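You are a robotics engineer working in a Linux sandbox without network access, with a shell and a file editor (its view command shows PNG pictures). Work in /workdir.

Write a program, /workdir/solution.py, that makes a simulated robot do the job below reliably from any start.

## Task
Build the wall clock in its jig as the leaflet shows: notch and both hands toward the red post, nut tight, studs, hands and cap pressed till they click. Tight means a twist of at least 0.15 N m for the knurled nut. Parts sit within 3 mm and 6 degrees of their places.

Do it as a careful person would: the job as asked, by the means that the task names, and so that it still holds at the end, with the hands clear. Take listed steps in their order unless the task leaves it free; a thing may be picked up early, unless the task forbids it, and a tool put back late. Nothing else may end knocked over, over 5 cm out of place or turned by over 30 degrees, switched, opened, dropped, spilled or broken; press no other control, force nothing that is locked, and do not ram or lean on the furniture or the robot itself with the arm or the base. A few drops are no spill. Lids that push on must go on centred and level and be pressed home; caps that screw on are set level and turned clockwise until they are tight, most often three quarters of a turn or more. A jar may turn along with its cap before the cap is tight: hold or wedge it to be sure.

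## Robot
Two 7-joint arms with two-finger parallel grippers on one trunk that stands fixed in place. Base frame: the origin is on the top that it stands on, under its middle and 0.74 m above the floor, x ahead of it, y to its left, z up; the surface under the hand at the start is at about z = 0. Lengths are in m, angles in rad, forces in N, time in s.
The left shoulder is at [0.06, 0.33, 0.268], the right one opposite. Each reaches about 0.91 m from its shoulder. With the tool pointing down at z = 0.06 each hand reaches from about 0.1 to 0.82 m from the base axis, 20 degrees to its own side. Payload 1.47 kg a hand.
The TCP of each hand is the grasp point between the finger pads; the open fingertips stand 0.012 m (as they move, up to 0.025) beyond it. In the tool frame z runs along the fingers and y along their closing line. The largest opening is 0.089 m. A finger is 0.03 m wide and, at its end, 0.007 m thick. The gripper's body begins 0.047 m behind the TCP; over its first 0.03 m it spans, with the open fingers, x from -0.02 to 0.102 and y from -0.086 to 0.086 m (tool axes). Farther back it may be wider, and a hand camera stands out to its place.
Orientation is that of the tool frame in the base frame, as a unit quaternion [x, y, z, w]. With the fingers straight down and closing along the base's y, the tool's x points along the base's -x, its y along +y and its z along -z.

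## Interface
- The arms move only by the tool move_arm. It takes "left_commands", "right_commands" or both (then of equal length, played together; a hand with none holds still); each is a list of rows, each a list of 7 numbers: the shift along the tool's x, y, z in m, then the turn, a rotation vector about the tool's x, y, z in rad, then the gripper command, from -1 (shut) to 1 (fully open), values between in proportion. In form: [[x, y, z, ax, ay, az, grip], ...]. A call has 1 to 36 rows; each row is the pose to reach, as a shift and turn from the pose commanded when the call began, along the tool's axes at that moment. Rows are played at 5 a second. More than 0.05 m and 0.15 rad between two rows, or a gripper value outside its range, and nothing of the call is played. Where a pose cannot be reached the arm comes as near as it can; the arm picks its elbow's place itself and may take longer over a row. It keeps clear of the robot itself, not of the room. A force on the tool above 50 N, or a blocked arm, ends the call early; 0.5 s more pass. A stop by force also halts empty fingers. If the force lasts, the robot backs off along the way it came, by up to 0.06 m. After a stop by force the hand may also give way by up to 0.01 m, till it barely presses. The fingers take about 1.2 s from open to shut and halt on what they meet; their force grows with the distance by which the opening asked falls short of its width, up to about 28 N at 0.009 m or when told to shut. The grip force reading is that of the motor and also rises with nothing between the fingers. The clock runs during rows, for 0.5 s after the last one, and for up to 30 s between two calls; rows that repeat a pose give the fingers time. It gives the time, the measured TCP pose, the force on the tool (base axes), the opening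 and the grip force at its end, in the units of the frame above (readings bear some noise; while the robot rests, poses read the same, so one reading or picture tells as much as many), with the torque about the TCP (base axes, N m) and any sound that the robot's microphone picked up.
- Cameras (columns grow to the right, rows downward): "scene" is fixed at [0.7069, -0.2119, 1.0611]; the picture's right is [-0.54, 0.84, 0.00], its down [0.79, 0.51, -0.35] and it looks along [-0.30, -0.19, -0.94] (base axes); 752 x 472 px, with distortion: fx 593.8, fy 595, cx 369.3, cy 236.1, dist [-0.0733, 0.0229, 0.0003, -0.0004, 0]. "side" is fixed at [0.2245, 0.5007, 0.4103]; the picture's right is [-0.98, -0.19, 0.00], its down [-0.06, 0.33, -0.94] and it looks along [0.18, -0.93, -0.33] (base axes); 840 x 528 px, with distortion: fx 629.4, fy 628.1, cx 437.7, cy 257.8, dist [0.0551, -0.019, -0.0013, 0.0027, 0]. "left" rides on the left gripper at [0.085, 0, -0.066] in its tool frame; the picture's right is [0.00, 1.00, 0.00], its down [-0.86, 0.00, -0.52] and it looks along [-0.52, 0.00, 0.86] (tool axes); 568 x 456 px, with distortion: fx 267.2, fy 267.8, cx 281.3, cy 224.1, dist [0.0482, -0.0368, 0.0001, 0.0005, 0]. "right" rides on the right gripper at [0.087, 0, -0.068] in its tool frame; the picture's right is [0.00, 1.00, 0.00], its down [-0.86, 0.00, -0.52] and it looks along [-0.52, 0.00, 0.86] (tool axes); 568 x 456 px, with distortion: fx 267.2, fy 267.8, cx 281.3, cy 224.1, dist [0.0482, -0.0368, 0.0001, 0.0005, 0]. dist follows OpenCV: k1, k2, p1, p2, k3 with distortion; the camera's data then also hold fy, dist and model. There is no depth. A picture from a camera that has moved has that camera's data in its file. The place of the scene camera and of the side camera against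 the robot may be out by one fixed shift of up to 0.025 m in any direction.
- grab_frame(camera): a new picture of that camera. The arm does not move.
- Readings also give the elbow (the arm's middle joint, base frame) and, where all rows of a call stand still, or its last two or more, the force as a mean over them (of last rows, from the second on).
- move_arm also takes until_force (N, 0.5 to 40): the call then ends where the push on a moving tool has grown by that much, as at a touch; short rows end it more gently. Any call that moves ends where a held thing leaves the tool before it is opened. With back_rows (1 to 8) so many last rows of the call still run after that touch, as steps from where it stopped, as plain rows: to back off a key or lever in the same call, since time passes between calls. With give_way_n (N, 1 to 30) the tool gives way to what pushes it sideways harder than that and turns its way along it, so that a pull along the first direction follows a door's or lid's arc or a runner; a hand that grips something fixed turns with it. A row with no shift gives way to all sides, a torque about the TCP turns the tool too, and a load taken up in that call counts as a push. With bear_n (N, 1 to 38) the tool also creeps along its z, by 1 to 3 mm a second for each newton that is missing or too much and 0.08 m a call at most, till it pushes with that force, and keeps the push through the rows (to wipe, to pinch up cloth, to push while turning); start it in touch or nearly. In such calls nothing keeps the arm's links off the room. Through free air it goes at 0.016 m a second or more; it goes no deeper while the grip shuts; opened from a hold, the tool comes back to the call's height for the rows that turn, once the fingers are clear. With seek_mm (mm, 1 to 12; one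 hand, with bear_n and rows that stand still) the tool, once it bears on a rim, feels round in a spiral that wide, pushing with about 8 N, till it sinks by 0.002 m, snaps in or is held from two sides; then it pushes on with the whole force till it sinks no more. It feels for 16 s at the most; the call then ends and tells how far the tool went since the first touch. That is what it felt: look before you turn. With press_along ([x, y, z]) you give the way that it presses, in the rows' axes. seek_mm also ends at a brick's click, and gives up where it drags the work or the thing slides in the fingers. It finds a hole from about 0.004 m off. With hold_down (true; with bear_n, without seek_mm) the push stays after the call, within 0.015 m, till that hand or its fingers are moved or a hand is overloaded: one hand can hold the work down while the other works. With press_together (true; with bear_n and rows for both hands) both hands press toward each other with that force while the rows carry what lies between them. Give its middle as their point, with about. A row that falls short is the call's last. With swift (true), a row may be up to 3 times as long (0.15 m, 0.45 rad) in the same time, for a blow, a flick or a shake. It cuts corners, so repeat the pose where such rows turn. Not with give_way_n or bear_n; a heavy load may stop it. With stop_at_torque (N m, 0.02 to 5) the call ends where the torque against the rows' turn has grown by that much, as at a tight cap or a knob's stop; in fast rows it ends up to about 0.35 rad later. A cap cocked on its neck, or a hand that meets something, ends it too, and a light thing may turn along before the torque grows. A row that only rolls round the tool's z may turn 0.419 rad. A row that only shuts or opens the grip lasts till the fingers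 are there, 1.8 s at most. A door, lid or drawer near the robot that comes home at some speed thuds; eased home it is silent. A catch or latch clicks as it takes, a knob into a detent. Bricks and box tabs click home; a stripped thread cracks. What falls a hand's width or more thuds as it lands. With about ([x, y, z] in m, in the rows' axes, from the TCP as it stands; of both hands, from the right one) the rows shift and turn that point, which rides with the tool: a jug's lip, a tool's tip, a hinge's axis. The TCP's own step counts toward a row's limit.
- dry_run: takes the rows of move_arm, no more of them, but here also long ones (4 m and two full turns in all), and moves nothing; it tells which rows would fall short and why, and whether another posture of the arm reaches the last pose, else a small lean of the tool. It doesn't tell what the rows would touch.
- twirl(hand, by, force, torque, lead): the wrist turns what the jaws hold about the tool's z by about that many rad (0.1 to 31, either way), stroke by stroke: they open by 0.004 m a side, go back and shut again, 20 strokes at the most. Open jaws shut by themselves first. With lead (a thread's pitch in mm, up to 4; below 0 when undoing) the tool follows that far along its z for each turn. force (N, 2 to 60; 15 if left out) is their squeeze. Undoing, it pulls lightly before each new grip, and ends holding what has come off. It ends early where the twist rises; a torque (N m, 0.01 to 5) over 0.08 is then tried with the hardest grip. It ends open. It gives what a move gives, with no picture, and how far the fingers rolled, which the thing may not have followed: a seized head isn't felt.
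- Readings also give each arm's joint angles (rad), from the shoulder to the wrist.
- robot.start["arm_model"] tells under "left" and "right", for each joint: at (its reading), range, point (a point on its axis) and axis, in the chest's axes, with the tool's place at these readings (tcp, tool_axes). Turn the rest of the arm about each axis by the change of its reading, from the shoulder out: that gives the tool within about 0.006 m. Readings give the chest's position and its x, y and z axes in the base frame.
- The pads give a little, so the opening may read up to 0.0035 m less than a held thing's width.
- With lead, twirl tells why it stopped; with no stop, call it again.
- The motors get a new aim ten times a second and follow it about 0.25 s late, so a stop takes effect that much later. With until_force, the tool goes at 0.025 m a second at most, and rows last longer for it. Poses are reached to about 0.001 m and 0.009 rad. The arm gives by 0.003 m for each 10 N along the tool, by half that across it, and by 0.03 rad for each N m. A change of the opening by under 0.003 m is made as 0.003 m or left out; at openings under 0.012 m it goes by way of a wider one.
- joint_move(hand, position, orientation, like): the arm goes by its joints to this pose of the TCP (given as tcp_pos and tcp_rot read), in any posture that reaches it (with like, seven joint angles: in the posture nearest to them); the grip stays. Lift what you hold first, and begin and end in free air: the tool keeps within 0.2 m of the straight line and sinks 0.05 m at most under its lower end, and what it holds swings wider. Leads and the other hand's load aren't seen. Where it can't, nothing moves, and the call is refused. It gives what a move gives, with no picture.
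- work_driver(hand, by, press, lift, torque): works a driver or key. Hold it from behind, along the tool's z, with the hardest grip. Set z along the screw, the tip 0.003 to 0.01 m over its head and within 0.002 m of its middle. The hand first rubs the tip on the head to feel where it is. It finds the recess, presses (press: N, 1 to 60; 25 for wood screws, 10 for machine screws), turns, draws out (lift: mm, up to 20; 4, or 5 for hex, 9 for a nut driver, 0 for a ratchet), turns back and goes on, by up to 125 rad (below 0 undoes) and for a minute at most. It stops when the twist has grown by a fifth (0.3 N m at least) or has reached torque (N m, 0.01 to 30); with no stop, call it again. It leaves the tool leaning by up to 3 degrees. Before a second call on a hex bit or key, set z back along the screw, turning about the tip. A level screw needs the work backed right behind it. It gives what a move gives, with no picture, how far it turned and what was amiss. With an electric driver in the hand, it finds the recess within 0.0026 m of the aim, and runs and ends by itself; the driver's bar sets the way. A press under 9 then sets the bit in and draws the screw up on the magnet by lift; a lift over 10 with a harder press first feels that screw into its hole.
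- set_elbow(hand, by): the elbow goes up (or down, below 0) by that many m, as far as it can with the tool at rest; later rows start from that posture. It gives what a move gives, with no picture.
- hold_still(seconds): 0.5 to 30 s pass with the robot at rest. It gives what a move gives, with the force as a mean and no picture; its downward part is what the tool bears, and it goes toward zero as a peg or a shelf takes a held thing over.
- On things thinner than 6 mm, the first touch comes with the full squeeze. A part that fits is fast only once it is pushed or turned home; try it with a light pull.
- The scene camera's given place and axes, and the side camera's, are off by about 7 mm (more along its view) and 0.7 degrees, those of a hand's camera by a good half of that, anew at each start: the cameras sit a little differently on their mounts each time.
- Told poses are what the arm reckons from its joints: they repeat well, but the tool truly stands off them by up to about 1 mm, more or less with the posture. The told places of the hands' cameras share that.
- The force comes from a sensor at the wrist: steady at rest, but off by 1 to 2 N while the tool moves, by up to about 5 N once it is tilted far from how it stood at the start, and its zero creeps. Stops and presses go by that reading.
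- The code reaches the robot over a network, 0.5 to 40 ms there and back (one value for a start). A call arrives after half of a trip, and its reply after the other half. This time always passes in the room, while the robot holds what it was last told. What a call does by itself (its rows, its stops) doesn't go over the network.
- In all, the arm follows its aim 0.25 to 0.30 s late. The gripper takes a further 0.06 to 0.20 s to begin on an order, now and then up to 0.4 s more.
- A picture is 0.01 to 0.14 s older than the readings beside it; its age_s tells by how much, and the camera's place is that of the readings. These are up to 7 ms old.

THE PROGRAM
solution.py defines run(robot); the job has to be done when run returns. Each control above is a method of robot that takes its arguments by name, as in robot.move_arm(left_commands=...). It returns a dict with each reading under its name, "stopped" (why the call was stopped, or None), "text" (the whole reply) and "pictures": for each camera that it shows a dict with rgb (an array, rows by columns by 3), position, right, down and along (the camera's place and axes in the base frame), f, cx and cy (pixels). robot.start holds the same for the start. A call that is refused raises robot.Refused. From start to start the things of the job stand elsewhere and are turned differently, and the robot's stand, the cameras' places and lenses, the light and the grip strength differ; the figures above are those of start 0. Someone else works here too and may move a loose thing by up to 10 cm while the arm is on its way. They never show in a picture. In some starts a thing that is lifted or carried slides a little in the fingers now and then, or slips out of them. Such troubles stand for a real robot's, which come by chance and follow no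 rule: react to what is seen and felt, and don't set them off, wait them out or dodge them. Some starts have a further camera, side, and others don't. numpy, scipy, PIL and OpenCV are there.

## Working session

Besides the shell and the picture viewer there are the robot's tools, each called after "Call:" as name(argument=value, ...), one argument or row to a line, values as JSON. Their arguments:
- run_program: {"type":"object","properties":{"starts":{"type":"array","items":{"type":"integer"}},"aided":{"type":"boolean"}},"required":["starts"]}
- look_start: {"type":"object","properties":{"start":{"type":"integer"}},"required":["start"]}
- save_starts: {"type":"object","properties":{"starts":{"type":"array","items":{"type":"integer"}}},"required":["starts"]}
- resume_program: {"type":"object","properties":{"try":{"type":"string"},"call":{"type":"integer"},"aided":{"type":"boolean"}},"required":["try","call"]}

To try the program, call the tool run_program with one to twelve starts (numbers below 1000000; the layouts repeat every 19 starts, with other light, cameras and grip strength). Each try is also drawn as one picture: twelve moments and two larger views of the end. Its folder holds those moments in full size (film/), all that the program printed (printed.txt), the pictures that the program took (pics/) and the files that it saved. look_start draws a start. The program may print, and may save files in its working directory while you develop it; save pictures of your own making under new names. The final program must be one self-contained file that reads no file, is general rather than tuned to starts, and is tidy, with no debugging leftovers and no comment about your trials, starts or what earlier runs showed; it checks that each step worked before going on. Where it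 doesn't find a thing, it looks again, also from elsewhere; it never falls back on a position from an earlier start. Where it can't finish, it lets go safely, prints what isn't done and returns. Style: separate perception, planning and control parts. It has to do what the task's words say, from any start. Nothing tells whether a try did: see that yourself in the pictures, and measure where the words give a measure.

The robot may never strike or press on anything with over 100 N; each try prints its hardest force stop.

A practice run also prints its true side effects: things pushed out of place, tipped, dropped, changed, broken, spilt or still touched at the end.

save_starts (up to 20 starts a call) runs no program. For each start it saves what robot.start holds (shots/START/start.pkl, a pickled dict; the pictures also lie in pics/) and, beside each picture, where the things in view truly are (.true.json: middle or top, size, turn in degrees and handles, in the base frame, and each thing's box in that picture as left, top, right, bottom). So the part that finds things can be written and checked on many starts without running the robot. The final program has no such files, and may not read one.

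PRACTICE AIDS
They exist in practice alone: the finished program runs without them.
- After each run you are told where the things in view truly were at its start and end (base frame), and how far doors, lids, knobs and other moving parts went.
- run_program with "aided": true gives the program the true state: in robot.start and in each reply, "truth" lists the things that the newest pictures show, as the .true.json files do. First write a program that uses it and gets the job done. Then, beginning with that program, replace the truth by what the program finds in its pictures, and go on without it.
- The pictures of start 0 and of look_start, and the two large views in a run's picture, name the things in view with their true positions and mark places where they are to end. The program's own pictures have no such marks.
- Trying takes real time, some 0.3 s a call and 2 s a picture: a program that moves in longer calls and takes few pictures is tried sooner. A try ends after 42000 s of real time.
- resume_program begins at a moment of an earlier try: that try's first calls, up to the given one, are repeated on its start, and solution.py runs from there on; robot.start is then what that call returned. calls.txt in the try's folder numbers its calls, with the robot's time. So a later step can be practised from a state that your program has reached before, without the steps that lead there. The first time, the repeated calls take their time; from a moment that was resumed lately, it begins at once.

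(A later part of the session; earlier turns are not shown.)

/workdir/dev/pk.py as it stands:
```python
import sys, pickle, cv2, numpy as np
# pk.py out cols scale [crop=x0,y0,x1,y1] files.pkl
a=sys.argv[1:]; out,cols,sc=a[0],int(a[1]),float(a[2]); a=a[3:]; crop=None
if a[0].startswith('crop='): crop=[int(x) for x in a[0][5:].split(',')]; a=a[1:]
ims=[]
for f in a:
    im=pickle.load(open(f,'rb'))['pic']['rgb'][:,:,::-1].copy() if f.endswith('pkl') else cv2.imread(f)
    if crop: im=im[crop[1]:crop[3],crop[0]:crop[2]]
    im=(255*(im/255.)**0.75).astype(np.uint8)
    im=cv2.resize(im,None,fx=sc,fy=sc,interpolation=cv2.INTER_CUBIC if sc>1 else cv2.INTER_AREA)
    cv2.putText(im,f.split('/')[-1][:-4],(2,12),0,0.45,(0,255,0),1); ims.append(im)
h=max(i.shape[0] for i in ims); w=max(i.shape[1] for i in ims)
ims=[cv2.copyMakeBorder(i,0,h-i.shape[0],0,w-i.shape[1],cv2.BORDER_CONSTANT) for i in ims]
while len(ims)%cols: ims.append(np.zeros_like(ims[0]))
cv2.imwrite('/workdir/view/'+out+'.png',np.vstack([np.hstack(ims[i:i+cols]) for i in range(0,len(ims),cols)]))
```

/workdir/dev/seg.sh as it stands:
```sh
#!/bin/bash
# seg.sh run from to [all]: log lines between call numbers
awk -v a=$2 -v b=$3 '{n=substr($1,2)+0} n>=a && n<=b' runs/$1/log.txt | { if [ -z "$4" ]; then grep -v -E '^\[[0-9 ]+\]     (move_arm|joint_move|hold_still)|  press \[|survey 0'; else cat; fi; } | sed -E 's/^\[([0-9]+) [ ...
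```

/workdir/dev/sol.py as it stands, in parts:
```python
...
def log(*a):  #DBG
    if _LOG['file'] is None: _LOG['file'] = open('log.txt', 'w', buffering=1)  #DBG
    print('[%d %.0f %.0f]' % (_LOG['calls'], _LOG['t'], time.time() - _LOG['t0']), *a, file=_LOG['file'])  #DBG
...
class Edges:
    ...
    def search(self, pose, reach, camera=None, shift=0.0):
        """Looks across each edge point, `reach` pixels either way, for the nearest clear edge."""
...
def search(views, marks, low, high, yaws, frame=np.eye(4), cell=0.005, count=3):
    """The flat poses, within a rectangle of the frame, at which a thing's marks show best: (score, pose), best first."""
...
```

```bash
cd /workdir; f() { W=175 bash dev/seg.sh 041_start$1 $2 $3 | grep -v -E "refused|no path|scene|survey"; echo; }; f 1 185 400 | grep -A45 "STEP 4" | head -48; f 11 111 330 | head -14; f 5 255 400 | head -24
```

```text
201 STEP 4 the rubber washer
209 part rubber washer [-0.8 0.04 1.8 ] 2.690e-13 0.876 lean 0.0 cost 2.495e-08 0.045
209 TRUTH rubber washer tool [-0.6 0.1 1.3] jig [ 0.6 0.2 -1.3] yaw 0 tilt 0 0 [0.022, 0.025]
212 take: touched False short 0.02
214 held [ 0.44 0.17 21.3 ] 18.7
216 RAISED the rubber washer slipped out of the fingers
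216 TROUBLE the rubber washer the rubber washer slipped out of the fingers 
217 DROPPED rubber washer at [ 37.29 -169.59 33. ]
225 TRUTH rubber washer not shown
238 match [0.36 0.25 0.24 0.23 0.23]
244 match [0.7 0.16 0.14 0.1 ]
244 fits [0.84]
244 stray rubber washer [ 36.54 -134.64 -0.61] [-0.036 -0.136 0.99 ] 0.835
244 TRUTH rubber washer not shown
253 part rubber washer [-0.09 -0.43 -1.37] -9.756e-13 0.590 lean 0.0 cost 1.129 0.061
253 TRUTH rubber washer not shown
256 take: touched True short -0.57
258 held [-11.43 0.23 25.28] 19.1
262 INJECT DROPPED rubber washer 4 [ 0.61 0.34 126.52]
267 RAISED the rubber washer slipped out of the fingers
267 TROUBLE the rubber washer the rubber washer slipped out of the fingers 
268 DROPPED rubber washer at [ -0.21 -0.13 126.99]
276 TRUTH rubber washer tool [-144.8 -46. 111.2] jig [ 39.6 -133.7 -126.5] yaw 60 tilt 180 0 [0.0, 0.003]
287 match [0.5 0.45 0.44 0.43 0.39]
293 match [0.18 0.15 0.15 0.15 0.12]
293 fits [0.15]
293 stray rubber washer [39.84 59.49 7.64] [ 0.122 -0.020 0.992] 0.149
293 TRUTH rubber washer tool [ 39.7 -189.3 7.7] jig [ -0.4 -193.4 -7.1] yaw 60 tilt 180 7 [0.0, 0.003]
299 match [0.26 0.26 0.24 0.22 0.16]
299 fits [0.25]
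299 stray rubber washer [-29.8 60.78 7.35] [ 0.182 -0.445 0.876] 0.252
299 TRUTH rubber washer tool [201.8 -45.9 9.1] jig [ 68.9 -195.2 -6.7] yaw 57 tilt 180 29 [0.0, 0.003]
305 match [0.35 0.3 0.25 0.19 0.16]
305 fits [0.0]
305 stray rubber washer [-23.95 64.78 -1.9 ] [ 0.098 -0.138 0.985] 0.0
305 TRUTH rubber washer tool [ -20.1 -207.7 -2.6] jig [ 63.3 -198.8 2.4] yaw 60 tilt 180 10 [0.0, 0.003]
316 match [0.46 0.44 0.44 0.39 0.37]
323 match [0.36 0.29 0.28 0.27 0.17]
323 fits [0.33]
323 stray rubber washer [-60.16 18.89 4.87] [ 0.087 -0.211 0.973] 0.333
323 TRUTH rubber washer tool [-113.7 142.7 2.5] jig [ 99.4 -153. -4.3] yaw 59 tilt 180 13 [0.0, 0.003]
331 match [0.23 0.17 0.16 0.14]
331 fits [0.35]
331 stray rubber washer [104.24 65.3 7.45] [-0.035 0.204 0.978] 0.353
331 TRUTH rubber washer tool [ 1.2 209.1 6.4] jig [ -64.7 -198.8 -6.9] yaw 60 tilt 180 12 [0.0, 0.003]
339 match [0.48 0.32 0.27 0.25 0.24]
111 RAISED the arm found no way to the hanger
111 TROUBLE the hanger the arm found no way to the hanger 
111 RAISED the arm found no way to the hanger
111 TROUBLE the hanger the arm found no way to the hanger 
111 RAISED the arm found no way to the hanger
111 TROUBLE the hanger the arm found no way to the hanger 
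111 RAISED the arm found no way to the hanger
111 TROUBLE the hanger the arm found no way to the hanger 
111 SKIPPED the hanger
111 STEP 4 the rubber washer
121 part rubber washer [-0.04 0.45 1.77] 1.151e-13 0.876 lean 11.459 cost 1.112 0.024
121 TRUTH rubber washer tool [-0.4 -0.1 1.4] jig [ 0.7 -0.2 -1.3] yaw 0 tilt 0 0 [0.022, 0.025]
124 take: touched False short -0.16
130 held [ 8.34 0.69 22.62] 19.2
262 part rubber washer [0.2 0.56 2.1 ] -5.901e-13 0.896 lean 0.0 cost 4.880e-08 0.046
262 TRUTH rubber washer tool [-0. 0.3 1.6] jig [ 0. 0.3 -1.6] yaw 0 tilt 0 0 [0.022, 0.025]
265 take: touched False short 0.12
274 RAISED the fingers missed the rubber washer
274 TROUBLE the rubber washer the fingers missed the rubber washer 
283 part rubber washer [0.27 0.07 1.89] -1.145e-13 0.837 lean 0.0 cost 0.628 0.048
283 TRUTH rubber washer tool [-0.3 0.7 1.4] jig [ 0. 0.8 -1.4] yaw 2 tilt 0 0 [0.022, 0.025]
286 take: touched False short -4.9
289 held [-0.04 0.23 22.81] 19.2
292 INJECT DROPPED rubber washer 3 [ -28.34 -131.4 126.69]
298 RAISED the rubber washer slipped out of the fingers
298 TROUBLE the rubber washer the rubber washer slipped out of the fingers 
299 DROPPED rubber washer at [ -0.16 -0.7 126.89]
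307 TRUTH rubber washer tool [-89.5 -53.4 117. ] jig [ -22.7 -89.8 -126.4] yaw -162 tilt 0 0 [0.0, 0.003]
318 match [0.51 0.48 0.43 0.37 0.35]
324 match [0.29 0.24 0.23 0.17 0.11]
324 fits [0.28]
324 stray rubber washer [ 42.04 -64.5 40.72] [-0.352 0.046 0.934] 0.281
324 TRUTH rubber washer tool [ -9.3 -69.4 40.3] jig [-65.2 -25.6 -40.1] yaw -164 tilt 0 21 [0.0, 0.003]
330 match [0.51 0.23 0.16 0.11 0.11]
330 fits [0.79]
330 stray rubber washer [-22.61 -91.61 -0.01] [ 0.120 -0.123 0.985 ] 0.792
330 TRUTH rubber washer tool [ 0.4 -0.7 -0.5] jig [-0.3 0.8 0.5] yaw -162 tilt 0 10 [0.0, 0.003]
340 part rubber washer [ 0.51 -0.74 -0.42] -2.364e-12 0.564 lean 0.0 cost 0.500 0.035
```

```bash
cd /workdir; g() { W=170 bash dev/seg.sh 041_start$1 $2 $3 all | grep -v -E "refused|no path|scene|survey" | sed -E 's/ +/ /g'; echo; }; g 1 210 218; g 1 254 262;  g 5 264 290 | grep -v -E "joint_move|TRUTH"; g 11 122 136
```

```text
211 move_arm p [ 351.9 -299.5 60.2] F [0.4 0.1 0. ] w 32.8 
212 move_arm {'until_force': 4} p [ 352.1 -299.4 45.1] F [0.2 0.2 0.2] w 32.8 
212 take: touched False short 0.02
213 move_arm p [ 352.1 -299.5 45.1] F [0.4 0.6 0.3] w 17.5 
214 hold_still {'seconds': 0.5} p [ 351.9 -299.7 45.1] F [ 0.6 -0.2 -0.1] w 18.7 
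214 held [ 0.44 0.17 21.3 ] 18.7
215 move_arm p [ 352. -299.5 54.4] OFF [-0.18 -0.17 25.68] 0.003 F [0.1 0. 0.2] w 18.7 stopped in row 1 (right hand): the held thing left the tool
216 hold_still {'seconds': 1.5} p [ 351.9 -299.6 54.3] F [ 0.2 -0.1 0.1] w 18.7 
216 RAISED the rubber washer slipped out of the fingers
216 TROUBLE the rubber washer the rubber washer slipped out of the fingers 
217 move_arm p [ 351.4 -299.6 156. ] F [0.5 0. 0.3] w 18.7 
217 DROPPED rubber washer at [ 37.29 -169.59 33. ]
218 hold_still {'seconds': 2} p [ 351.4 -299.6 155.5] F [0.4 0. 0. ] w 18.7 

255 move_arm p [ 383.1 -333.3 40.6] F [0.4 0.1 0.1] w 32.4 
256 move_arm {'until_force': 2.5} p [ 383.2 -333.4 24.8] OFF [ 0.23 -0.33 -4.43] 0.003 F [0.3 0. 0.2] w 32.4 stopped in row 10 (right hand): touch
256 take: touched True short -0.57
257 move_arm p [ 383.3 -333.3 25.3] F [0.1 0.2 1.8] w 19.1 
258 hold_still {'seconds': 0.5} p [ 383.3 -333.4 25.3] F [0.4 0. 1.8] w 19.1 
258 held [-11.43 0.23 25.28] 19.1
259 move_arm p [ 381.6 -333.3 60. ] F [ 0.1 -0.1 0. ] w 18.3 
260 move_arm p [ 382.1 -333.1 95.5] F [0.2 0. 0.1] w 18.3 
261 joint_move p [ 381.5 -333.1 153.7] F [ 0.2 -0.3 0. ] w 18.3 
262 joint_move p [ 500.7 -401.8 152.8] F [ 0.2 -0.2 0.8] w 18.3 
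262 INJECT DROPPED rubber washer 4 [ 0.61 0.34 126.52]

264 move_arm p [ 460.6 -314. 59.9] F [0.3 0. 0. ] w 32.6 
265 move_arm {'until_force': 4} p [ 460.8 -313.9 45.2] F [0.3 0.2 0.2] w 32.6 
265 take: touched False short 0.12
266 move_arm p [ 460.7 -313.9 45.3] F [0.3 0.2 0.2] w 20.8 stopped in row 1 (right hand): the held thing left the tool
267 move_arm p [ 460.6 -313.9 45.2] F [0.5 0.1 0.3] w 32.6 
268 move_arm p [ 460.6 -313.9 45.3] F [0.4 0.2 0.3] w 20.8 stopped in row 1 (right hand): the held thing left the tool
269 move_arm p [ 460.6 -313.9 45.2] F [0.4 0.2 0.3] w 32.6 
270 move_arm p [ 460.6 -313.9 45.3] F [0.6 0.2 0.2] w 20.8 stopped in row 1 (right hand): the held thing left the tool
271 move_arm p [ 460.6 -313.9 45.2] F [0.4 0.1 0. ] w 32.6 
272 hold_still {'seconds': 0.5} p [ 460.6 -313.9 45.2] F [0.2 0.1 0.2] w 32.6 
273 move_arm p [ 460.6 -313.9 45.2] F [0.3 0.1 0.4] w 32.6 
274 move_arm p [ 460.1 -313.8 80.5] F [0.3 0.2 0.2] w 32.6 
274 RAISED the fingers missed the rubber washer
274 TROUBLE the rubber washer the fingers missed the rubber washer 
275 move_arm p [ 460.3 -313.7 156.2] F [0.4 0. 0.1] w 32.6 
276 move_arm p [ 460.3 -313.8 155.8] F [0.4 0. 0. ] w 32.6 
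279 hold_still {'seconds': 0.5} p [ 442.3 -360. 101.4] F [0.2 0. 0.2] w 32.6 
281 move_arm {'until_force': 6} p [ 461.1 -312.9 71.5] F [ 0.1 -0.2 0.2] w 32.6 
282 hold_still {'seconds': 0.5} p [ 460.9 -313.2 71.6] F [ 0.3 -0.2 0. ] w 32.6 
283 part rubber washer [0.27 0.07 1.89] -1.145e-13 0.837 lean 0.0 cost 0.628 0.048
285 move_arm p [ 460.8 -313.2 61.1] F [0.1 0. 0.2] w 32.6 
286 move_arm {'until_force': 2.5} p [ 460.4 -313.4 41.5] F [ 0.3 -0.1 0.1] w 32.6 
286 take: touched False short -4.9
287 move_arm p [ 460.3 -313.4 46.6] F [0.3 0.1 0. ] w 32.6 
288 move_arm p [ 460.3 -313.4 46.7] F [0.3 0.3 0. ] w 19.5 
289 hold_still {'seconds': 0.5} p [ 460.3 -313.4 46.7] F [0.3 0.2 0.3] w 19.2 
289 held [-0.04 0.23 22.81] 19.2
290 move_arm p [ 460.4 -313.2 81.2] F [0.3 0. 0.1] w 19.5 

123 move_arm p [279.7 316.3 62.7] F [0.2 0.1 0.4] w 32.8 
124 move_arm {'until_force': 4} p [279.5 316.5 47.4] F [0.4 0.2 0.6] w 32.8 
124 take: touched False short -0.16
125 move_arm p [279.2 316.2 47.6] F [0.2 0.3 0.5] w 20.8 stopped in row 1 (left hand): the held thing left the tool
126 move_arm p [279.2 316.2 47.6] F [0.3 0.1 0.8] w 32.8 
127 move_arm p [279.2 316.2 47.6] F [0.2 0.1 0.5] w 21.6 stopped in row 1 (left hand): the held thing left the tool
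128 move_arm p [279.2 316.2 47.5] F [0.2 0.3 0.6] w 32.8 
129 move_arm p [279.2 316.2 47.7] F [0.4 0.1 0.9] w 16.9 
130 hold_still {'seconds': 0.5} p [279.1 316.2 47.6] F [0.2 0.2 0.6] w 19.2 
130 held [ 8.34 0.69 22.62] 19.2
131 move_arm p [279.1 316.3 56.6] OFF [ 5.41 -0.63 25.39] 0.002 F [0.3 0.1 0.7] w 19.2 stopped in row 1 (left hand): the held thing left the tool
132 hold_still {'seconds': 1.5} p [279.2 316.3 56.6] F [0.2 0.2 0.8] w 19.2 
132 RAISED the rubber washer slipped out of the fingers
132 TROUBLE the rubber washer the rubber washer slipped out of the fingers 
133 move_arm p [279.2 316.2 158.1] F [0.3 0.2 0.5] w 19.2 
133 DROPPED rubber washer at [ -54.42 -157.97 32.77]
134 hold_still {'seconds': 2} p [279.1 316.5 157.4] F [0.4 0.2 0.2] w 19.2 
135 move_arm p [279.1 316.5 157.4] F [0.2 0.2 0.1] w 29.9 heard: thud
136 joint_move p [488.8 325.8 257.8] F [0. 1. 1.1] w 29.9 
```

```bash
cd /workdir; cat > dev/t56.py <<'EOF'
import glob,re
for f in sorted(glob.glob('/workdir/runs/0[34]*/log.txt')):
    L=open(f).read().split('\n'); out=[]; on=False
    for l in L:
        if 'STEP 4' in l: on=True
        if 'STEP 5' in l: break
        if not on: continue
        if 'take: touched' in l: out.append('|T'); n=9
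        m=re.search(r' w ([0-9.]+)(.*)',l)
        if m and out and n>0:
            n-=1
            if float(m.group(1))<25 or n>5: out.append(m.group(1)+('!' if 'left the' in m.group(2) else ''))
        elif m and out and 'left the' in m.group(2): out.append('late!')
        if 'insert' in l: out.append('i'+l.split('stop')[1].split()[0][:4])
        if 'seated rubber' in l: out.append('s'+l.split()[-1][:4])
    o=[x for k,x in enumerate(out) if k==0 or x!=out[k-1]]
    if 'T' in ''.join(o): print(f.split('/')[-2].replace('_start',':'),' '.join(o)[:110])
EOF
python3 dev/t56.py
```

```text
030:17 |T 20.7 i85.9 20.7 s0.72
030:3 |T 20.0! 33.2 19.2 i67.3 s0.65
031:17 |T 19.2 20.7 i67.5 s0.77
031:3 |T 20.8 i67.8 s0.70
032:15 |T 20.7 i67.3 s0.50
032:2 |T 18.9 i68.3 s0.61
034:19 |T 19.1 i67.3 s0.66
034:20 |T 19.2 20.8 i67.5 s0.52
034:23 |T 18.9 i84.8 s0.61
034:25 |T 19.2 i85.6 s0.68
035:24 |T 20.0! 33.3 19.2 i67.9 s0.60
035:25 |T 19.2 i68.0 s0.73
035:26 |T 19.1 i67.3 s0.75
035:27 |T 17.7 19.2 i85.7 s0.58
035:28 |T 16.3 19.7 20.9 i68.1 s0.66
035:29 |T 19.2 i65.6 s0.72
036:21 |T 20.9 i85.5 s0.73
036:22 |T 19.2 i67.2 s0.6
036:30 |T 19.1 i65.8 s0.8
036:31 |T 16.1 19.2 20.6 i67.2 s0.54
036:32 |T 19.1 i67.0 s0.62
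036:33 |T 20.8 i67.9 s0.63
036:34 |T 19.1 i85.6 s0.61
036:35 |T 19.3 i67.6 s0.70
036:36 |T 19.2 20.7 i67.9 s0.63
036:37 |T 19.1 i67.5 s0.81
036:45 |T 20.7 i84.2 s0.68
036:48 |T 20.9 i66.6 s0.55
039:31 |T 18.9 20.3 i65.4 s0.73
039:4 |T 20.8 i67.8 s0.74
040:26 |T 19.1 i66.9 s0.77
040:29 |T 20.8 i66.8 s0.66
040:32 |T 20.8 i85.2 s0.64
040:33 |T 20.0! 33.3 19.2 i84.4 s0.75
040:37 |T 19.1 i67.5 s0.79
040:45 |T 20.7 i84.9 i104. i84.6 s0.57
041:1 |T 17.5 18.7 18.7! 18.7 |T 19.1 18.3 24.6 18.3 |T 19.1 18.3 i62.7 s0.43
041:11 |T 20.8! 32.8 21.6! 16.9 19.2 19.2! 19.2
041:2 |T 18.9 24.4 18.5
041:3 |T 20.5 18.9
041:5 |T 20.8! 32.6 20.8! |T 32.6 19.5 19.2 19.5 18.2 |T 19.2 i65.1 s0.71
041:6 |T 19.2 i67.0 s0.82
041:8 |T 20.5 20.9 18.2
041:9 |T 18.4 17.9 24.0 17.9
```

```bash
cd /workdir; cat > dev/t57.py <<'EOF'
import glob,re
for f in sorted(glob.glob('/workdir/runs/0[34]*/log.txt')):
    L=open(f).read().split('\n'); held=None; inj=False
    for k,l in enumerate(L):
        if '  held [' in l: held=l; hk=k; inj=False
        if 'INJECT DROPPED' in l: inj=True
        if 'RAISED' in l and ('slipped' in l or 'turned in' in l) and not inj and held:
            a=held[1:].split(']')[0].split(); b=l[1:].split(']')[0].split()
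            ps=[(re.search(r'\] +(\w+)',x).group(1)[:5],re.search(r' p \[(.*?)\]',x).group(1).split()[2],re.search(r' w ([0-9.]+)',x).group(1)+('!' if 'left the' in x else '')) for x in L[hk:k] if ' p [' in x and ' w ' in x]
            print(f.split('/')[-2].replace('_start',':'),l.split('RAISED the')[1][:22],'dt',int(b[1])-int(a[1]),held.split()[-1][:4],' '.join('%s,%s,%s'%p for p in ps[-5:]))
EOF
python3 dev/t57.py
```

```text
035:29  cap slipped out of th dt 4 12.8 move_,62.2,12.8 move_,85.6,12.8 joint,145.8,0.0!
035:29  cap slipped out of th dt 6 14.4 move_,62.2,14.4 move_,85.3,14.4 joint,156.4,11.2 joint,151.9,11.2
036:31  hanger slipped out of dt 6 19.9 move_,80.2,19.9 move_,94.5,19.9 joint,106.6,0.0! hold_,106.2,0.0
036:37  cap slipped out of th dt 7 13.0 move_,61.4,13.0 move_,85.1,13.0 joint,65.4,2.5 hold_,65.7,0.0
036:37  nut slipped out of th dt 4 24.1 move_,61.9,0.0! hold_,61.4,0.0
037:29  stud slipped out of t dt 3 12.0 move_,73.5,5.6 hold_,73.3,0.0
037:29  nut slipped out of th dt 7 24.4 move_,62.2,24.4 move_,85.7,0.0! joint,153.8,0.0 joint,153.1,0.0 hold_,153.,0.0
040:37  stud slipped out of t dt 8 11.9 move_,61.1,11.9 move_,85.2,11.9 hold_,84.8,11.9 joint,66.6,0.0! hold_,67.3,0.0
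041:1  rubber washer slipped dt 2 18.7 move_,54.4,18.7! hold_,54.3,18.7
041:11  rubber washer slipped dt 3 19.2 move_,56.6,19.2! hold_,56.6,19.2
041:3  stud turned in the fi dt 16 14.0 move_,85.6,14.0 joint,66.1,14.0 move_,34.3,14.0 move_,26.4,11.6 hold_,26.4,11.6
041:5  nut slipped out of th dt 11 25.0 move_,85.2,25.0 joint,65.,25.0 move_,39.1,0.0! move_,32.7,0.0 hold_,32.7,0.0
041:5  minute hand slipped o dt 6 14.1 move_,83.7,14.1 move_,95.5,14.1 joint,139.2,0.0! hold_,138.7,0.0
```

```bash
cd /workdir/runs; h() { n=$(grep -E "insert rubber" $1/log.txt | head -1 | sed -E 's/^\[([0-9]+).*/\1/'); ls $1/*_held.pkl | awk -F/ -v n=$n '{split($2,a,"_"); if (a[1]+0<n) l=$0} END{print l}'; }; s() { n=$(grep -E "seated $2" $1/log.txt | head -1 | sed -E 's/^\[([0-9]+).*/\1/'); ls $1/$(printf %04d $n)_shaft.pkl; }; python3 ../dev/pk.py c1 6 1.5 crop=205,190,360,330 $(h 041_start1) $(h 040_start45) $(h 040_start29) $(h 040_start32) $(h 039_start31) $(h 039_start4); python3 ../dev/pk.py c2 6 1.5 crop=205,130,360,270 $(s 041_start1 rubber) $(s 040_start45 rubber) $(s 040_start29 rubber) $(s 040_start32 rubber) $(s 039_start31 rubber) $(s 039_start4 rubber) $(s 041_start1 hanger) $(s 040_start45 hanger) $(s 040_start29 brass) $(s 040_start32 brass) $(s 039_start31 hour) $(s 039_start4 minute); python3 -c "
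import cv2,numpy as np
a,b=[cv2.imread('/workdir/view/c%d.png'%i) for i in (1,2)]; cv2.imwrite('/workdir/view/c1.png',np.vstack([a,b]))"
```

```text
(no output)
```

View /workdir/view/c1.png

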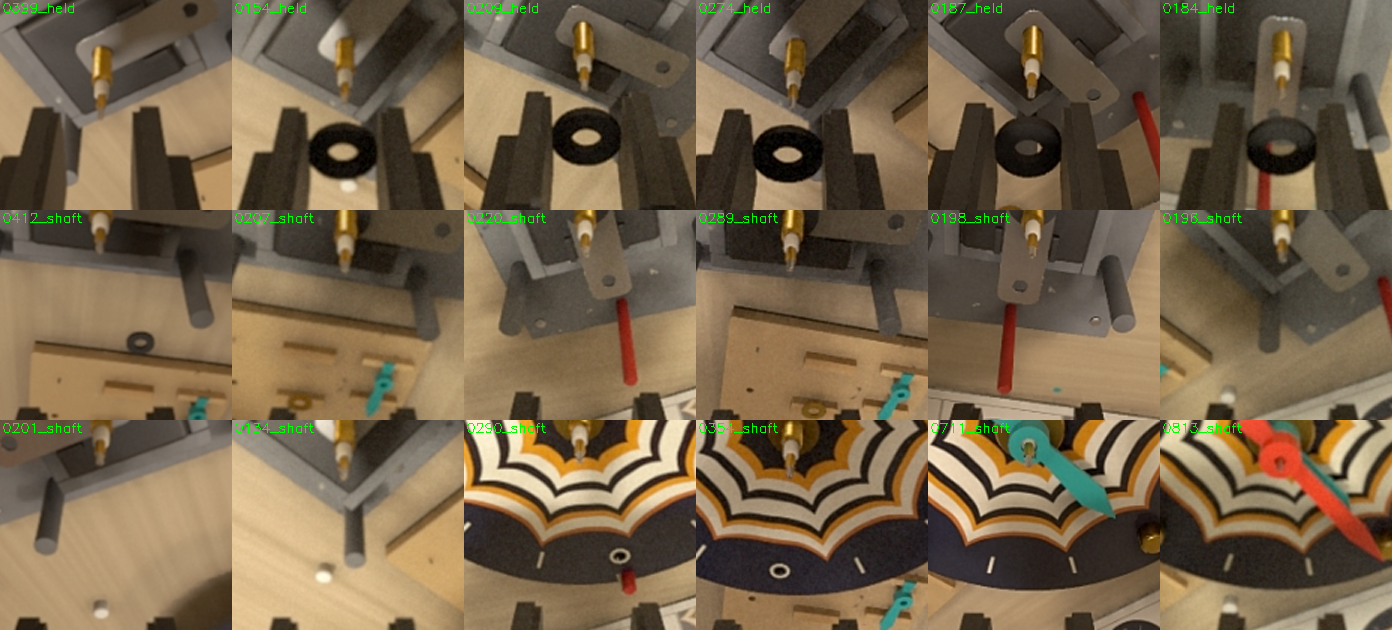

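```bash
cd /workdir/runs; s() { n=$(grep -E "seated $2" $1/log.txt | head -1 | sed -E 's/^\[([0-9]+).*/\1/'); ls $1/$(printf %04d $n)_shaft.pkl; }; python3 ../dev/pk.py c1 7 1.6 crop=222,70,342,180 $(s 041_start1 rubber) $(s 040_start45 rubber) $(s 040_start29 rubber) $(s 040_start32 rubber) $(s 039_start31 rubber) $(s 039_start4 rubber) $(s 040_start26 rubber) $(s 041_start1 hanger) $(s 040_start45 hanger) $(s 040_start29 hanger) $(s 040_start29 brass) $(s 040_start32 brass) $(s 039_start31 brass) $(s 041_start1 nut) $(s 041_start1 hour)  $(s 041_start1 cap) $(s 041_start11 cap) $(s 040_start29 cap) $(s 040_start32 cap) $(s 040_start29 nut) $(s 040_start32 nut); cd ..; sed -n 28,125p src/10_models.py; sed -n '/^def fit_outline/,/^def board_outline/p' src/20_perception.py | head -60; sed -n '/^def part_outline/,/^def /p' src/20_perception.py
```

```text
class Part:
    """A part that goes on the shaft. Its frame lies in its underside, at the hole, with x toward its long end."""
    name: str
    radius: float
    hole: float
    height: float
    seat: float  # height of its underside in the finished clock
    slot: tuple = None  # x, y and yaw on the parts board
    tips: float = 0.0  # how high above its underside the fingertips should stand
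    blade: tuple = ()  # half of the outline of its long end
    grips: tuple = (0.0,)  # the places along its x where it can be taken, the best first

    @property
    def middle(self):
        return np.array([np.mean([x for x, _ in self.blade]) if self.blade else 0.0, 0.0, self.height / 2])

    @property
    def corners(self):
        hub = [self.radius * heading(angle) + z * Z for angle in np.arange(12) * np.pi / 6 for z in (0, self.height)]
        return np.array(hub + [(x, side * y, z) for x, y in self.blade for side in (-1, 1) for z in (0, 0.002)])

    def underside(self, pose):
        return place(pose, self.corners)[:, 2].min()

    def margin(self, x, y):
        """About how far points in its plane lie outside its outline."""
        margin = np.hypot(x, y) - self.radius
        if not self.blade:
            return margin
        xs, ys = zip(*self.blade)
        return np.minimum(margin, np.max([np.abs(y) - np.interp(x, xs, ys), xs[0] - x, x - xs[-1]], 0))


HANGER = Part("hanger", 0.01, 0.0043, 0.002, 0.061, (-0.005, -0.062, -np.pi / 2), -0.002,
              ((-0.01, 0.004), (-0.004, 0.01), (0.046, 0.01), (0.052, 0.004)), (0.021, 0.032, 0.044, 0.008))
RUBBER = Part("rubber washer", 0.0105, 0.0044, 0.003, 0.063, (-0.005, 0.1, 0.0), -0.002)
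BRASS = Part("brass washer", 0.01, 0.0043, 0.002, 0.072, (-0.005, 0.048, 0.0), -0.003)
NUT = Part("nut", 0.0125, 0.004, 0.009, 0.074)
HOUR = Part("hour hand", 0.007, 0.0026, 0.007, 0.086, (0.052, 0.09, -np.pi / 2), 0.001,
            ((-0.015, 0.0043), (0.004, 0.003), (0.036, 0.0055), (0.051, 0.0)))
MINUTE = Part("minute hand", 0.007, 0.00175, 0.007, 0.093, (0.052, -0.02, -np.pi / 2), 0.001,
              ((-0.015, 0.0043), (0.004, 0.003), (0.05, 0.004), (0.071, 0.0)))
CAP = Part("cap", 0.0065, 0.0015, 0.011, 0.1)
FACE = Part("clock face", FACE_RADIUS, 0.0046, FACE_THICKNESS, 0.066)
BOARD_PARTS = (HANGER, RUBBER, BRASS, HOUR, MINUTE)
SKEW_LIMIT = np.radians(5.5)


@dataclass(frozen=True)
class Body:
    """A small turned part that lies about loose: convex pieces, each given as rings of radius and height."""
    name: str
    pieces: tuple

    def rings(self, piece):
        angles = np.arange(24) * np.pi / 12
        return np.array([(radius * np.cos(angle), radius * np.sin(angle), z) for radius, z in piece for angle in angles])

    def underside(self, pose):
        return min(place(pose, self.rings(piece))[:, 2].min() for piece in self.pieces)

    @property
    def width(self):
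        return 2 * max(radius for radius, _ in self.pieces[0])

    @property
    def height(self):
        return max(z for _, z in self.pieces[0])

    @property
    def middle(self):
        return self.height / 2 * Z

    @property
    def reach(self):
        return max(np.hypot(radius, z - self.middle[2]) for piece in self.pieces for radius, z in piece)


STUD_PIN = 0.006
STUD_BODY = Body("stud", (((0.006, 0.0), (0.006, 0.0088), (0.0048, 0.01), (0.005, 0.0012)),
                          ((0.0024, 0.0), (0.0024, -0.0046), (0.0013, -0.006))))
NUT_BODY = Body("nut", (((0.0125, 0.0), (0.0125, 0.009)),))
CAP_BODY = Body("cap", (((0.0065, 0.0), (0.0065, 0.009), (0.0045, 0.011), (0.005, 0.002)),))
BODIES = {NUT: NUT_BODY, CAP: CAP_BODY}


@dataclass(eq=False)
class Item:
    """A loose part and where it lies."""
    body: Body
    pose: np.ndarray
    attempts: int = 0

    @property
    def centre(self):
        return place(self.pose, self.body.middle)

    @property
def fit_outline(views, outline, guess, solids=(), spreads=(0.004, 0.004, 0.001, 0.001, 0.001, 0.05), reach=0, filter=None,
                reaches=(4, 2.5, 1.5), margin=0.002):
    """The pose near the guess at which an outline fits the views, and the share of its edges that was found."""
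    edge_sets = [Edges(view, outline, guess, solids, filter and filter(view), margin) for view in views]
    edge_sets = [edges for edges in edge_sets if len(edges.points) >= 8]
    if not edge_sets:
        return guess, 0.0
    shifts = [edges.best_shift(guess, reach)[0] for edges in edge_sets] if reach else None
    change = refine(edge_sets, lambda p, index: (guess @ make_pose(p[:3], p[3:]), None), spreads, reaches, shifts)
    pose = guess @ make_pose(change[:3], change[3:])
    _LOG['edges'] = (edge_sets, pose)  #DBG
    return pose, float(np.average([edges.support(pose) for edges in edge_sets], weights=[len(e.points) for e in edge_sets]))


def jig_outline():
    outline = Outline(0.004).rectangle(PLATE_LOW, PLATE_HIGH, PLATE_HIGH[2])
    for half in (HOUSING_HALF, POCKET_HALF):
        outline.rectangle((-half, -half), (half, half), HOUSING_TOP)
    for post in POSTS:
        outline.circle(post, POST_RADIUS, POST_TOP).column(post, POST_RADIUS, 0.02, POST_TOP - 0.002)
    return outline.column(RED_POST, RED_POST_RADIUS, 0.015, RED_POST_TOP - 0.002)


def board_outline():
def part_outline(part, overturned=False):
    outline, top = Outline(0.0012), 0.0 if overturned else part.height
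    if part is not CAP:
        outline.circle((0, 0), part.hole, top)
    if part is not HANGER:
        outline.circle((0, 0), part.radius, top)
    for (start, end), side in itertools.product(zip(part.blade, part.blade[1:]), (-1, 1)):
        start, end = (np.array([x, side * y, min(top, 0.0018)]) for x, y in (start, end))
        if part is HANGER:
            if start[1] == end[1]:
                outline.line(start, end)
        elif start[0] > 0:
            outline.line(start + max(0.009 - start[0], 0) * unit(end - start), end)
    if part is HANGER:
        outline.circle((0.042, 0), 0.0033, part.height)
        for x in (part.blade[0][0], part.blade[-1][0]):
            outline.line((x, -0.004, part.height), (x, 0.004, part.height))
    return outline


def locate_shaft(views, guess, stack, solids):ls: cannot access '041_start1/0000_shaft.pkl': No such file or directory
ls: cannot access '041_start11/0000_shaft.pkl': No such file or directory
```

View /workdir/view/c1.png

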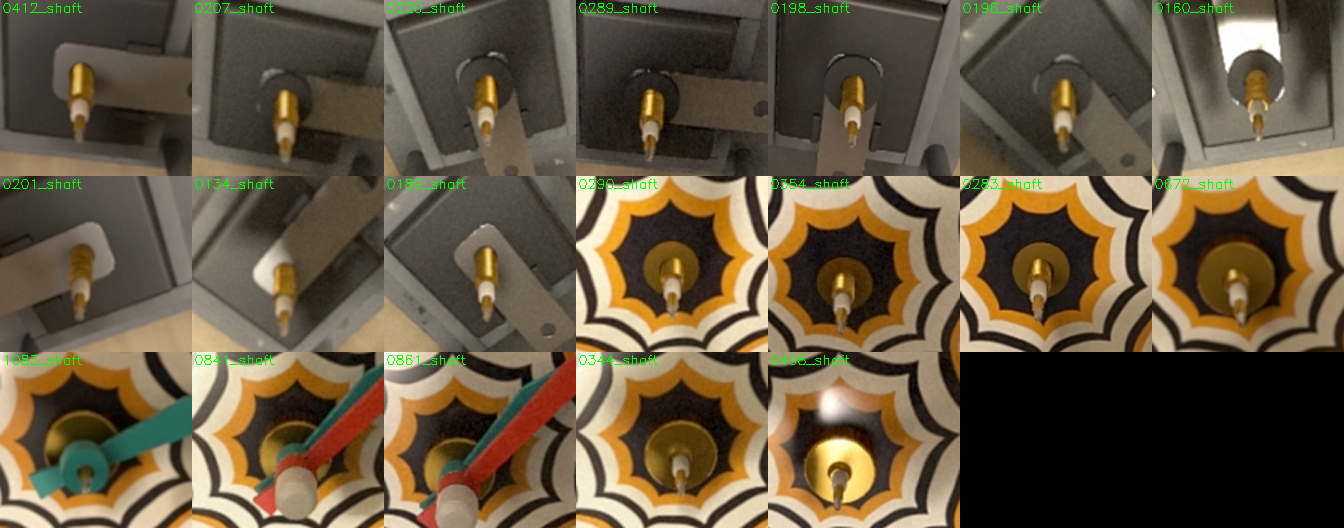

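```bash
cd /workdir; f() { W=200 bash dev/seg.sh 041_start$1 $2 $3 | grep -v -E "refused|no path|scene|survey"; echo; }; f 1 1035 1084 | tail -22; f 8 950 1090 | grep -v -E "inspect|TRUTH" | head -14;  W=200 bash dev/seg.sh 041_start8 1079 1084 all | cut -c1-200; f 11 940 975 | head; cat dev/off.py | head -40
```

```text
1041 part hour hand [2.13 2.56 1.53] -1.479 0.885 lean 11.459 cost 0.983 0.042
1041 TRUTH short hour hand tool [-1.1 0.6 1.3] jig [-0.6 1.4 -1. ] yaw 0 tilt 0 0 [0.022, 0.029]
1045 take: touched False short 0.14
1047 held [ 9.12 -0.44 25.88] 14.0
1058 TRUTH short hour hand tool [-1. 0.3 1.6] jig [-1.3 -0.3 -1.4] yaw 0 tilt 0 0 [0.126, 0.133]
1063 insert hour hand offset [-0.18 -0.13] -0.25 stop 108.53 True
1064 seek [2.43 0.44] 89.79
1066 in hand hour hand [ 0.133 -1.762 0.248] [0.38 0.38 0.36 0.32 0.77 0.8 0.8 0.44 0.32 0.34 0.34]
1066 TRUTH short hour hand tool [-0.8 -0.1 0.2] jig [-0.8 0.1 -0.1] yaw 0 tilt 0 1 [0.089, 0.096]
1083 shaft [3.69 0.13 1.52] 0.410 2
1083 seated hour hand [ 3.25 -0.01 4.03] [0. 3.370 0.240] 0.303
1083 TRUTH short hour hand tool [-5.7 5.5 0.8] jig [-1.1 -7.9 0.5] yaw -30 tilt 10 0 [0.081, 0.099]
1083 RAISED the hour hand does not lie on its seat
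1083 TROUBLE the hour hand the hour hand does not lie on its seat 
1083 DROPPED hour hand at [ 0.07 -0.03 0. ]

962 relocate [0.26 0.15 0.2 ] [-0. 0. 0.] 0.108
966 take: touched True short 3.32
967 RAISED the fingers met something above the cap
967 TROUBLE the cap the fingers met something above the cap 
968 LINK CLOSE -6.1 solid 5 ball 2 [-0.01 -0.738 0.529 2.806 0.405 1.037 -0.864]
982 relocate [-0.13 0.51 0.32] [-0. -0. 0.] 0.178
984 take: touched True short -2.18
987 held [-0.13 -0.48 25.11] 12.9
990 INJECT DROPPED cap 3 [ -0.19 -0.54 126.69]
995 RAISED the cap slipped out of the fingers
995 TROUBLE the cap the cap slipped out of the fingers 
996 DROPPED cap at [ -0.12 0.24 126.69]
998 NO WAY 0 0
998 NO WAY 0 0
1079 survey 0.090 0.055 0.375
1080 joint_move p [ 472.4 -588.8 494.3] F [-0.3 0.7 -0.4] w 30.0 stops so far: 1
1081 joint_move p [ 428.1 -257.7 540.5] F [ 0. 0.4 -0.5] w 30.0 stops so far: 1
1082 joint_move p [ 247.8 -127.1 540.3] F [-0.2 0.6 -0.4] w 30.0 stops so far: 1
1083 joint_move p [ 114.5 -117.1 494.9] F [-0.2 0.6 -0.5] w 30.0 stops so far: 1
1084 joint_move p [ 130.9 -103.8 280. ] OFF [ 26.56 -13.27 -60.88] 0.048 F [-0.2 0.5 -1.3] w 30.0 the right upper arm leant on something, up to 56 N | hardest press of base, trunk or arm so far: 55 N 
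1084 RAISED the arm ran into something
940 TRUTH hour stud tool [ 0.1 -0.3 0. ] jig [ 0.2 0.2 -0. ] yaw 111 tilt 0 0 [0.066, 0.082]
940 STEP 13 the hour hand
950 part hour hand [-2.26 -4.15 0.87] 2.719 0.393 lean 0.0 cost 3.529e-08 0.031
950 TRUTH short hour hand tool [-5.8 0.5 0.4] jig [-0.1 5.8 -0.4] yaw 5 tilt 0 0 [0.022, 0.029]
971 board [ -51.35 -257.86 0. ] 3.009 0.830
971 RAISED the hour hand has moved
971 TROUBLE the hour hand the hour hand has moved 

from dv import *
def tp(t,dy=0,z=0): return flat_pose(t['centre'][0],t['centre'][1],np.radians(t['yaw']+dy),z)
class Fake:
    def __init__(s,k): s.start=pickle.load(open(f'/workdir/shots/{k}/start.pkl','rb'))
def world(k):
    T=tr.truth(k); b=Bench(tjig(k)); r=Fake(k)
    if k==16:
        vs=[View(p,tool=Arm(r,c).pose if c in('left','right') else None) for c,p in r.start['pictures'].items()]
        b.jig=b.shaft=max((search([v],JIG_MARKS,(-.1,-.85),(.9,.85),np.radians([-45,-135]))[0] for v in vs),key=lambda x:x[0])[1]
    arm=min((Arm(r,s) for s in ('left','right')),key=lambda a:np.linalg.norm(a.kinematics.shoulder-b.jig[:3,3]))
    b.board=tp(T['parts board'][0],90) if 'parts board' in T else b.jig@flat_pose(0,-.25)
    b.leaflet=tp(T['leaflet'][0],90)@flat_pose(-.0935,0) if 'leaflet' in T else b.jig@flat_pose(.2,0)
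    b.face=tp(T['poured clock face'][0],90,.0465); b.stand=b.face[:2,3]
    b.waiting={p:b.board@flat_pose(*p.slot,RIDGE_TOP) for p in BOARD_PARTS}
    sh=arm.kinematics.shoulder*(1,-1,1); b.other_arm=[Column(sh,.1,0,.37)]
    for n,B in (('hour stud',STUD_BODY),('knurled nut',NUT_BODY),('white cap',CAP_BODY)):
        for t in T.get(n,[]):
            c=np.array(t['centre']); tl=np.radians(t['tilt']); y=np.radians(t['yaw'])
            if B is NUT_BODY and tl>.3:
                so=[jig_solids(b.jig)[0],board_solids(b.board)[0]]; q=c*(1,1,0)+.005*Z; g=[distance_to(so,q+1e-4*a)-distance_to(so,q) for a in (X,Y)]; y=np.arctan2(g[1],g[0])
            ax=heading(y)*np.sin(tl)+Z*np.cos(tl)
            b.loose.append(Item(B,axis_pose(B,c+(.003*ax if B is STUD_BODY else 0),ax)))
    return Rig(arm,b)
```

```bash
cd /workdir; W=260 bash dev/seg.sh 041_start8 1083 1087 all | cut -c1-260; grep -h "LINK CLOSE" runs/0[34]*/log.txt | awk '{print $6,$8,$10}' | sort -k2,2n -k3,3n -k1,1n | awk '{k=$2" "$3; if(k!=p){printf "\n%s: ",k; n=0}; if(n++<8) printf "%s ",$1; p=k}'; echo; grep -l leant runs/0[34]*/log.txt; sed -n '/^\[108[2-5] /p' runs/041_start8/calls.txt | head -3; sed -n 1083,1086p runs/041_start8/calls.txt | cut -c1-400; W=200 bash dev/seg.sh 041_start1 1066 1078 all | sed -E 's/ +/ /g' | cut -c1-170 | grep -v TRUTH | head -20
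```

```text
1083 joint_move p [ 114.5 -117.1 494.9] F [-0.2 0.6 -0.5] w 30.0 stops so far: 1
1084 joint_move p [ 130.9 -103.8 280. ] OFF [ 26.56 -13.27 -60.88] 0.048 F [-0.2 0.5 -1.3] w 30.0 the right upper arm leant on something, up to 56 N | hardest press of base, trunk or arm so far: 55 N | stops so far: 2 | stopped (right hand): the arm was blocke
1084 RAISED the arm ran into something
1085 hold_still {'seconds': 0.5} p [ 130.7 -103.5 279.5] F [-0.1 0.5 -0.8] w 30.0 the right upper arm leant on something, up to 45 N | hardest press of base, trunk or arm so far: 55 N | stops so far: 2
1086 no path False
1086 no path False
1086 no path False
1087 joint_move p [ 131.3 -103.3 459.6] F [-0.2 0.8 -0.9] w 30.0 the right upper arm leant on something, up to 43 N | hardest press of base, trunk or arm so far: 55 N | stops so far: 2

3 9: -0.13 1.05 1.58 3.05 
5 2: -12.27 -12.18 -12.16 -11.16 -11.16 -7.73 -7.68 -6.1 
34 7: 1.69 2.2 
runs/041_start8/log.txt
runs/041_start9/log.txt
1083 1579.9 s hold_still
1084 1579.9 s grab_frame
1085 1582.5 s joint_move
1086 1584.9 s joint_move
1066 in hand hour hand [ 0.133 -1.762 0.248] [0.38 0.38 0.36 0.32 0.77 0.8 0.8 0.44 0.32 0.34 0.34]
1067 move_arm p [ 499.6 -392. 116.8] OFF [-1.43 -1.02 -2.37] 0.005 F [ 0. -0.4 4.7] w 14.0 
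1067 press [-0.2 -0.2 4.8 -0.04 0.01 0.01] [ 0. 0.2 -0.2] False at 3.94 turn [ 0.02 0.25 -0. ]
1068 move_arm p [ 499.5 -392.1 116.5] OFF [-2.69 -2.15 -4.74] 0.009 F [1.4 0.4 8. ] w 14.0 
1068 press [ 1.2 0.6 8.1 0.01 -0.04 0.01] [-0.1 0.1 -0.5] False at 1.06 turn [-0.16 0.07 -0.09]
1069 move_arm p [ 499.7 -391.9 116.5] OFF [-3.65 -3.15 -7.15] 0.016 F [ 0.4 -0.2 11.4] w 14.0 
1069 press [ 0.2 0. 11.5 -0.02 0. 0.01] [ 0.1 0.3 -0.5] False at 0.78 turn [ 0.11 0.04 -0.01]
1070 move_arm p [ 499.8 -391.9 116.4] OFF [-4.92 -4.26 -9.64] 0.017 F [ 2.5 0.8 14.2] w 14.0 
1070 press [ 2.3 1. 14.3 -0.04 -0.01 0.01] [ 0.2 0.3 -0.6] False at 0.72 turn [-0.16 0.07 -0.09]
1071 move_arm p [ 500.1 -391.5 116.1] OFF [ -5.51 -5. -11.56] 0.023 F [ 0.4 0.4 19.2] w 14.0 
1071 press [ 0.2 0.6 19.3 -0.05 0.05 0.01] [ 0.5 0.7 -0.9] False at 0.32 turn [0. 0. 0.]
1072 move_arm p [ 500.2 -391.4 116. ] OFF [ -6.61 -6.24 -14.15] 0.026 F [ 2.7 -0.4 21.2] w 14.0 
1072 press [ 2.5 -0.2 21.3 -0.1 0.03 0.02] [ 0.6 0.8 -1. ] False at -0.12 turn [ 0.08 0.4 -0.01]
1073 move_arm p [ 500.3 -391.3 115.1] OFF [ -7.09 -6.52 -15.35] 0.027 F [ 1. 0. 24.2] w 14.0 
1073 press [ 0.8 0.2 24.3 -0.12 0.07 0. ] [ 0.7 0.9 -1.9] False at 1.04 turn [ 0.08 0.4 -0.01]
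1074 move_arm p [ 500.3 -391.4 112.3] OFF [ -7.4 -7.55 -15.16] 0.028 F [ 2.7 -0.1 23.7] w 14.0 
1074 press [ 2.5 0.1 23.8 -0.08 0.01 0.01] [ 0.7 0.8 -4.7] False at 0.22 turn [-0.23 0.28 0.07]
1075 move_arm p [ 499.5 -392.1 116.2] F [-0.6 0.1 -0.7] w 14.0 
1076 move_arm p [ 499.8 -392.4 116.5] F [ 0.4 -0.2 -0.2] w 19.9 
1077 move_arm p [ 499.8 -392.5 147.5] F [ 0.2 0. -0.6] w 19.9 
```

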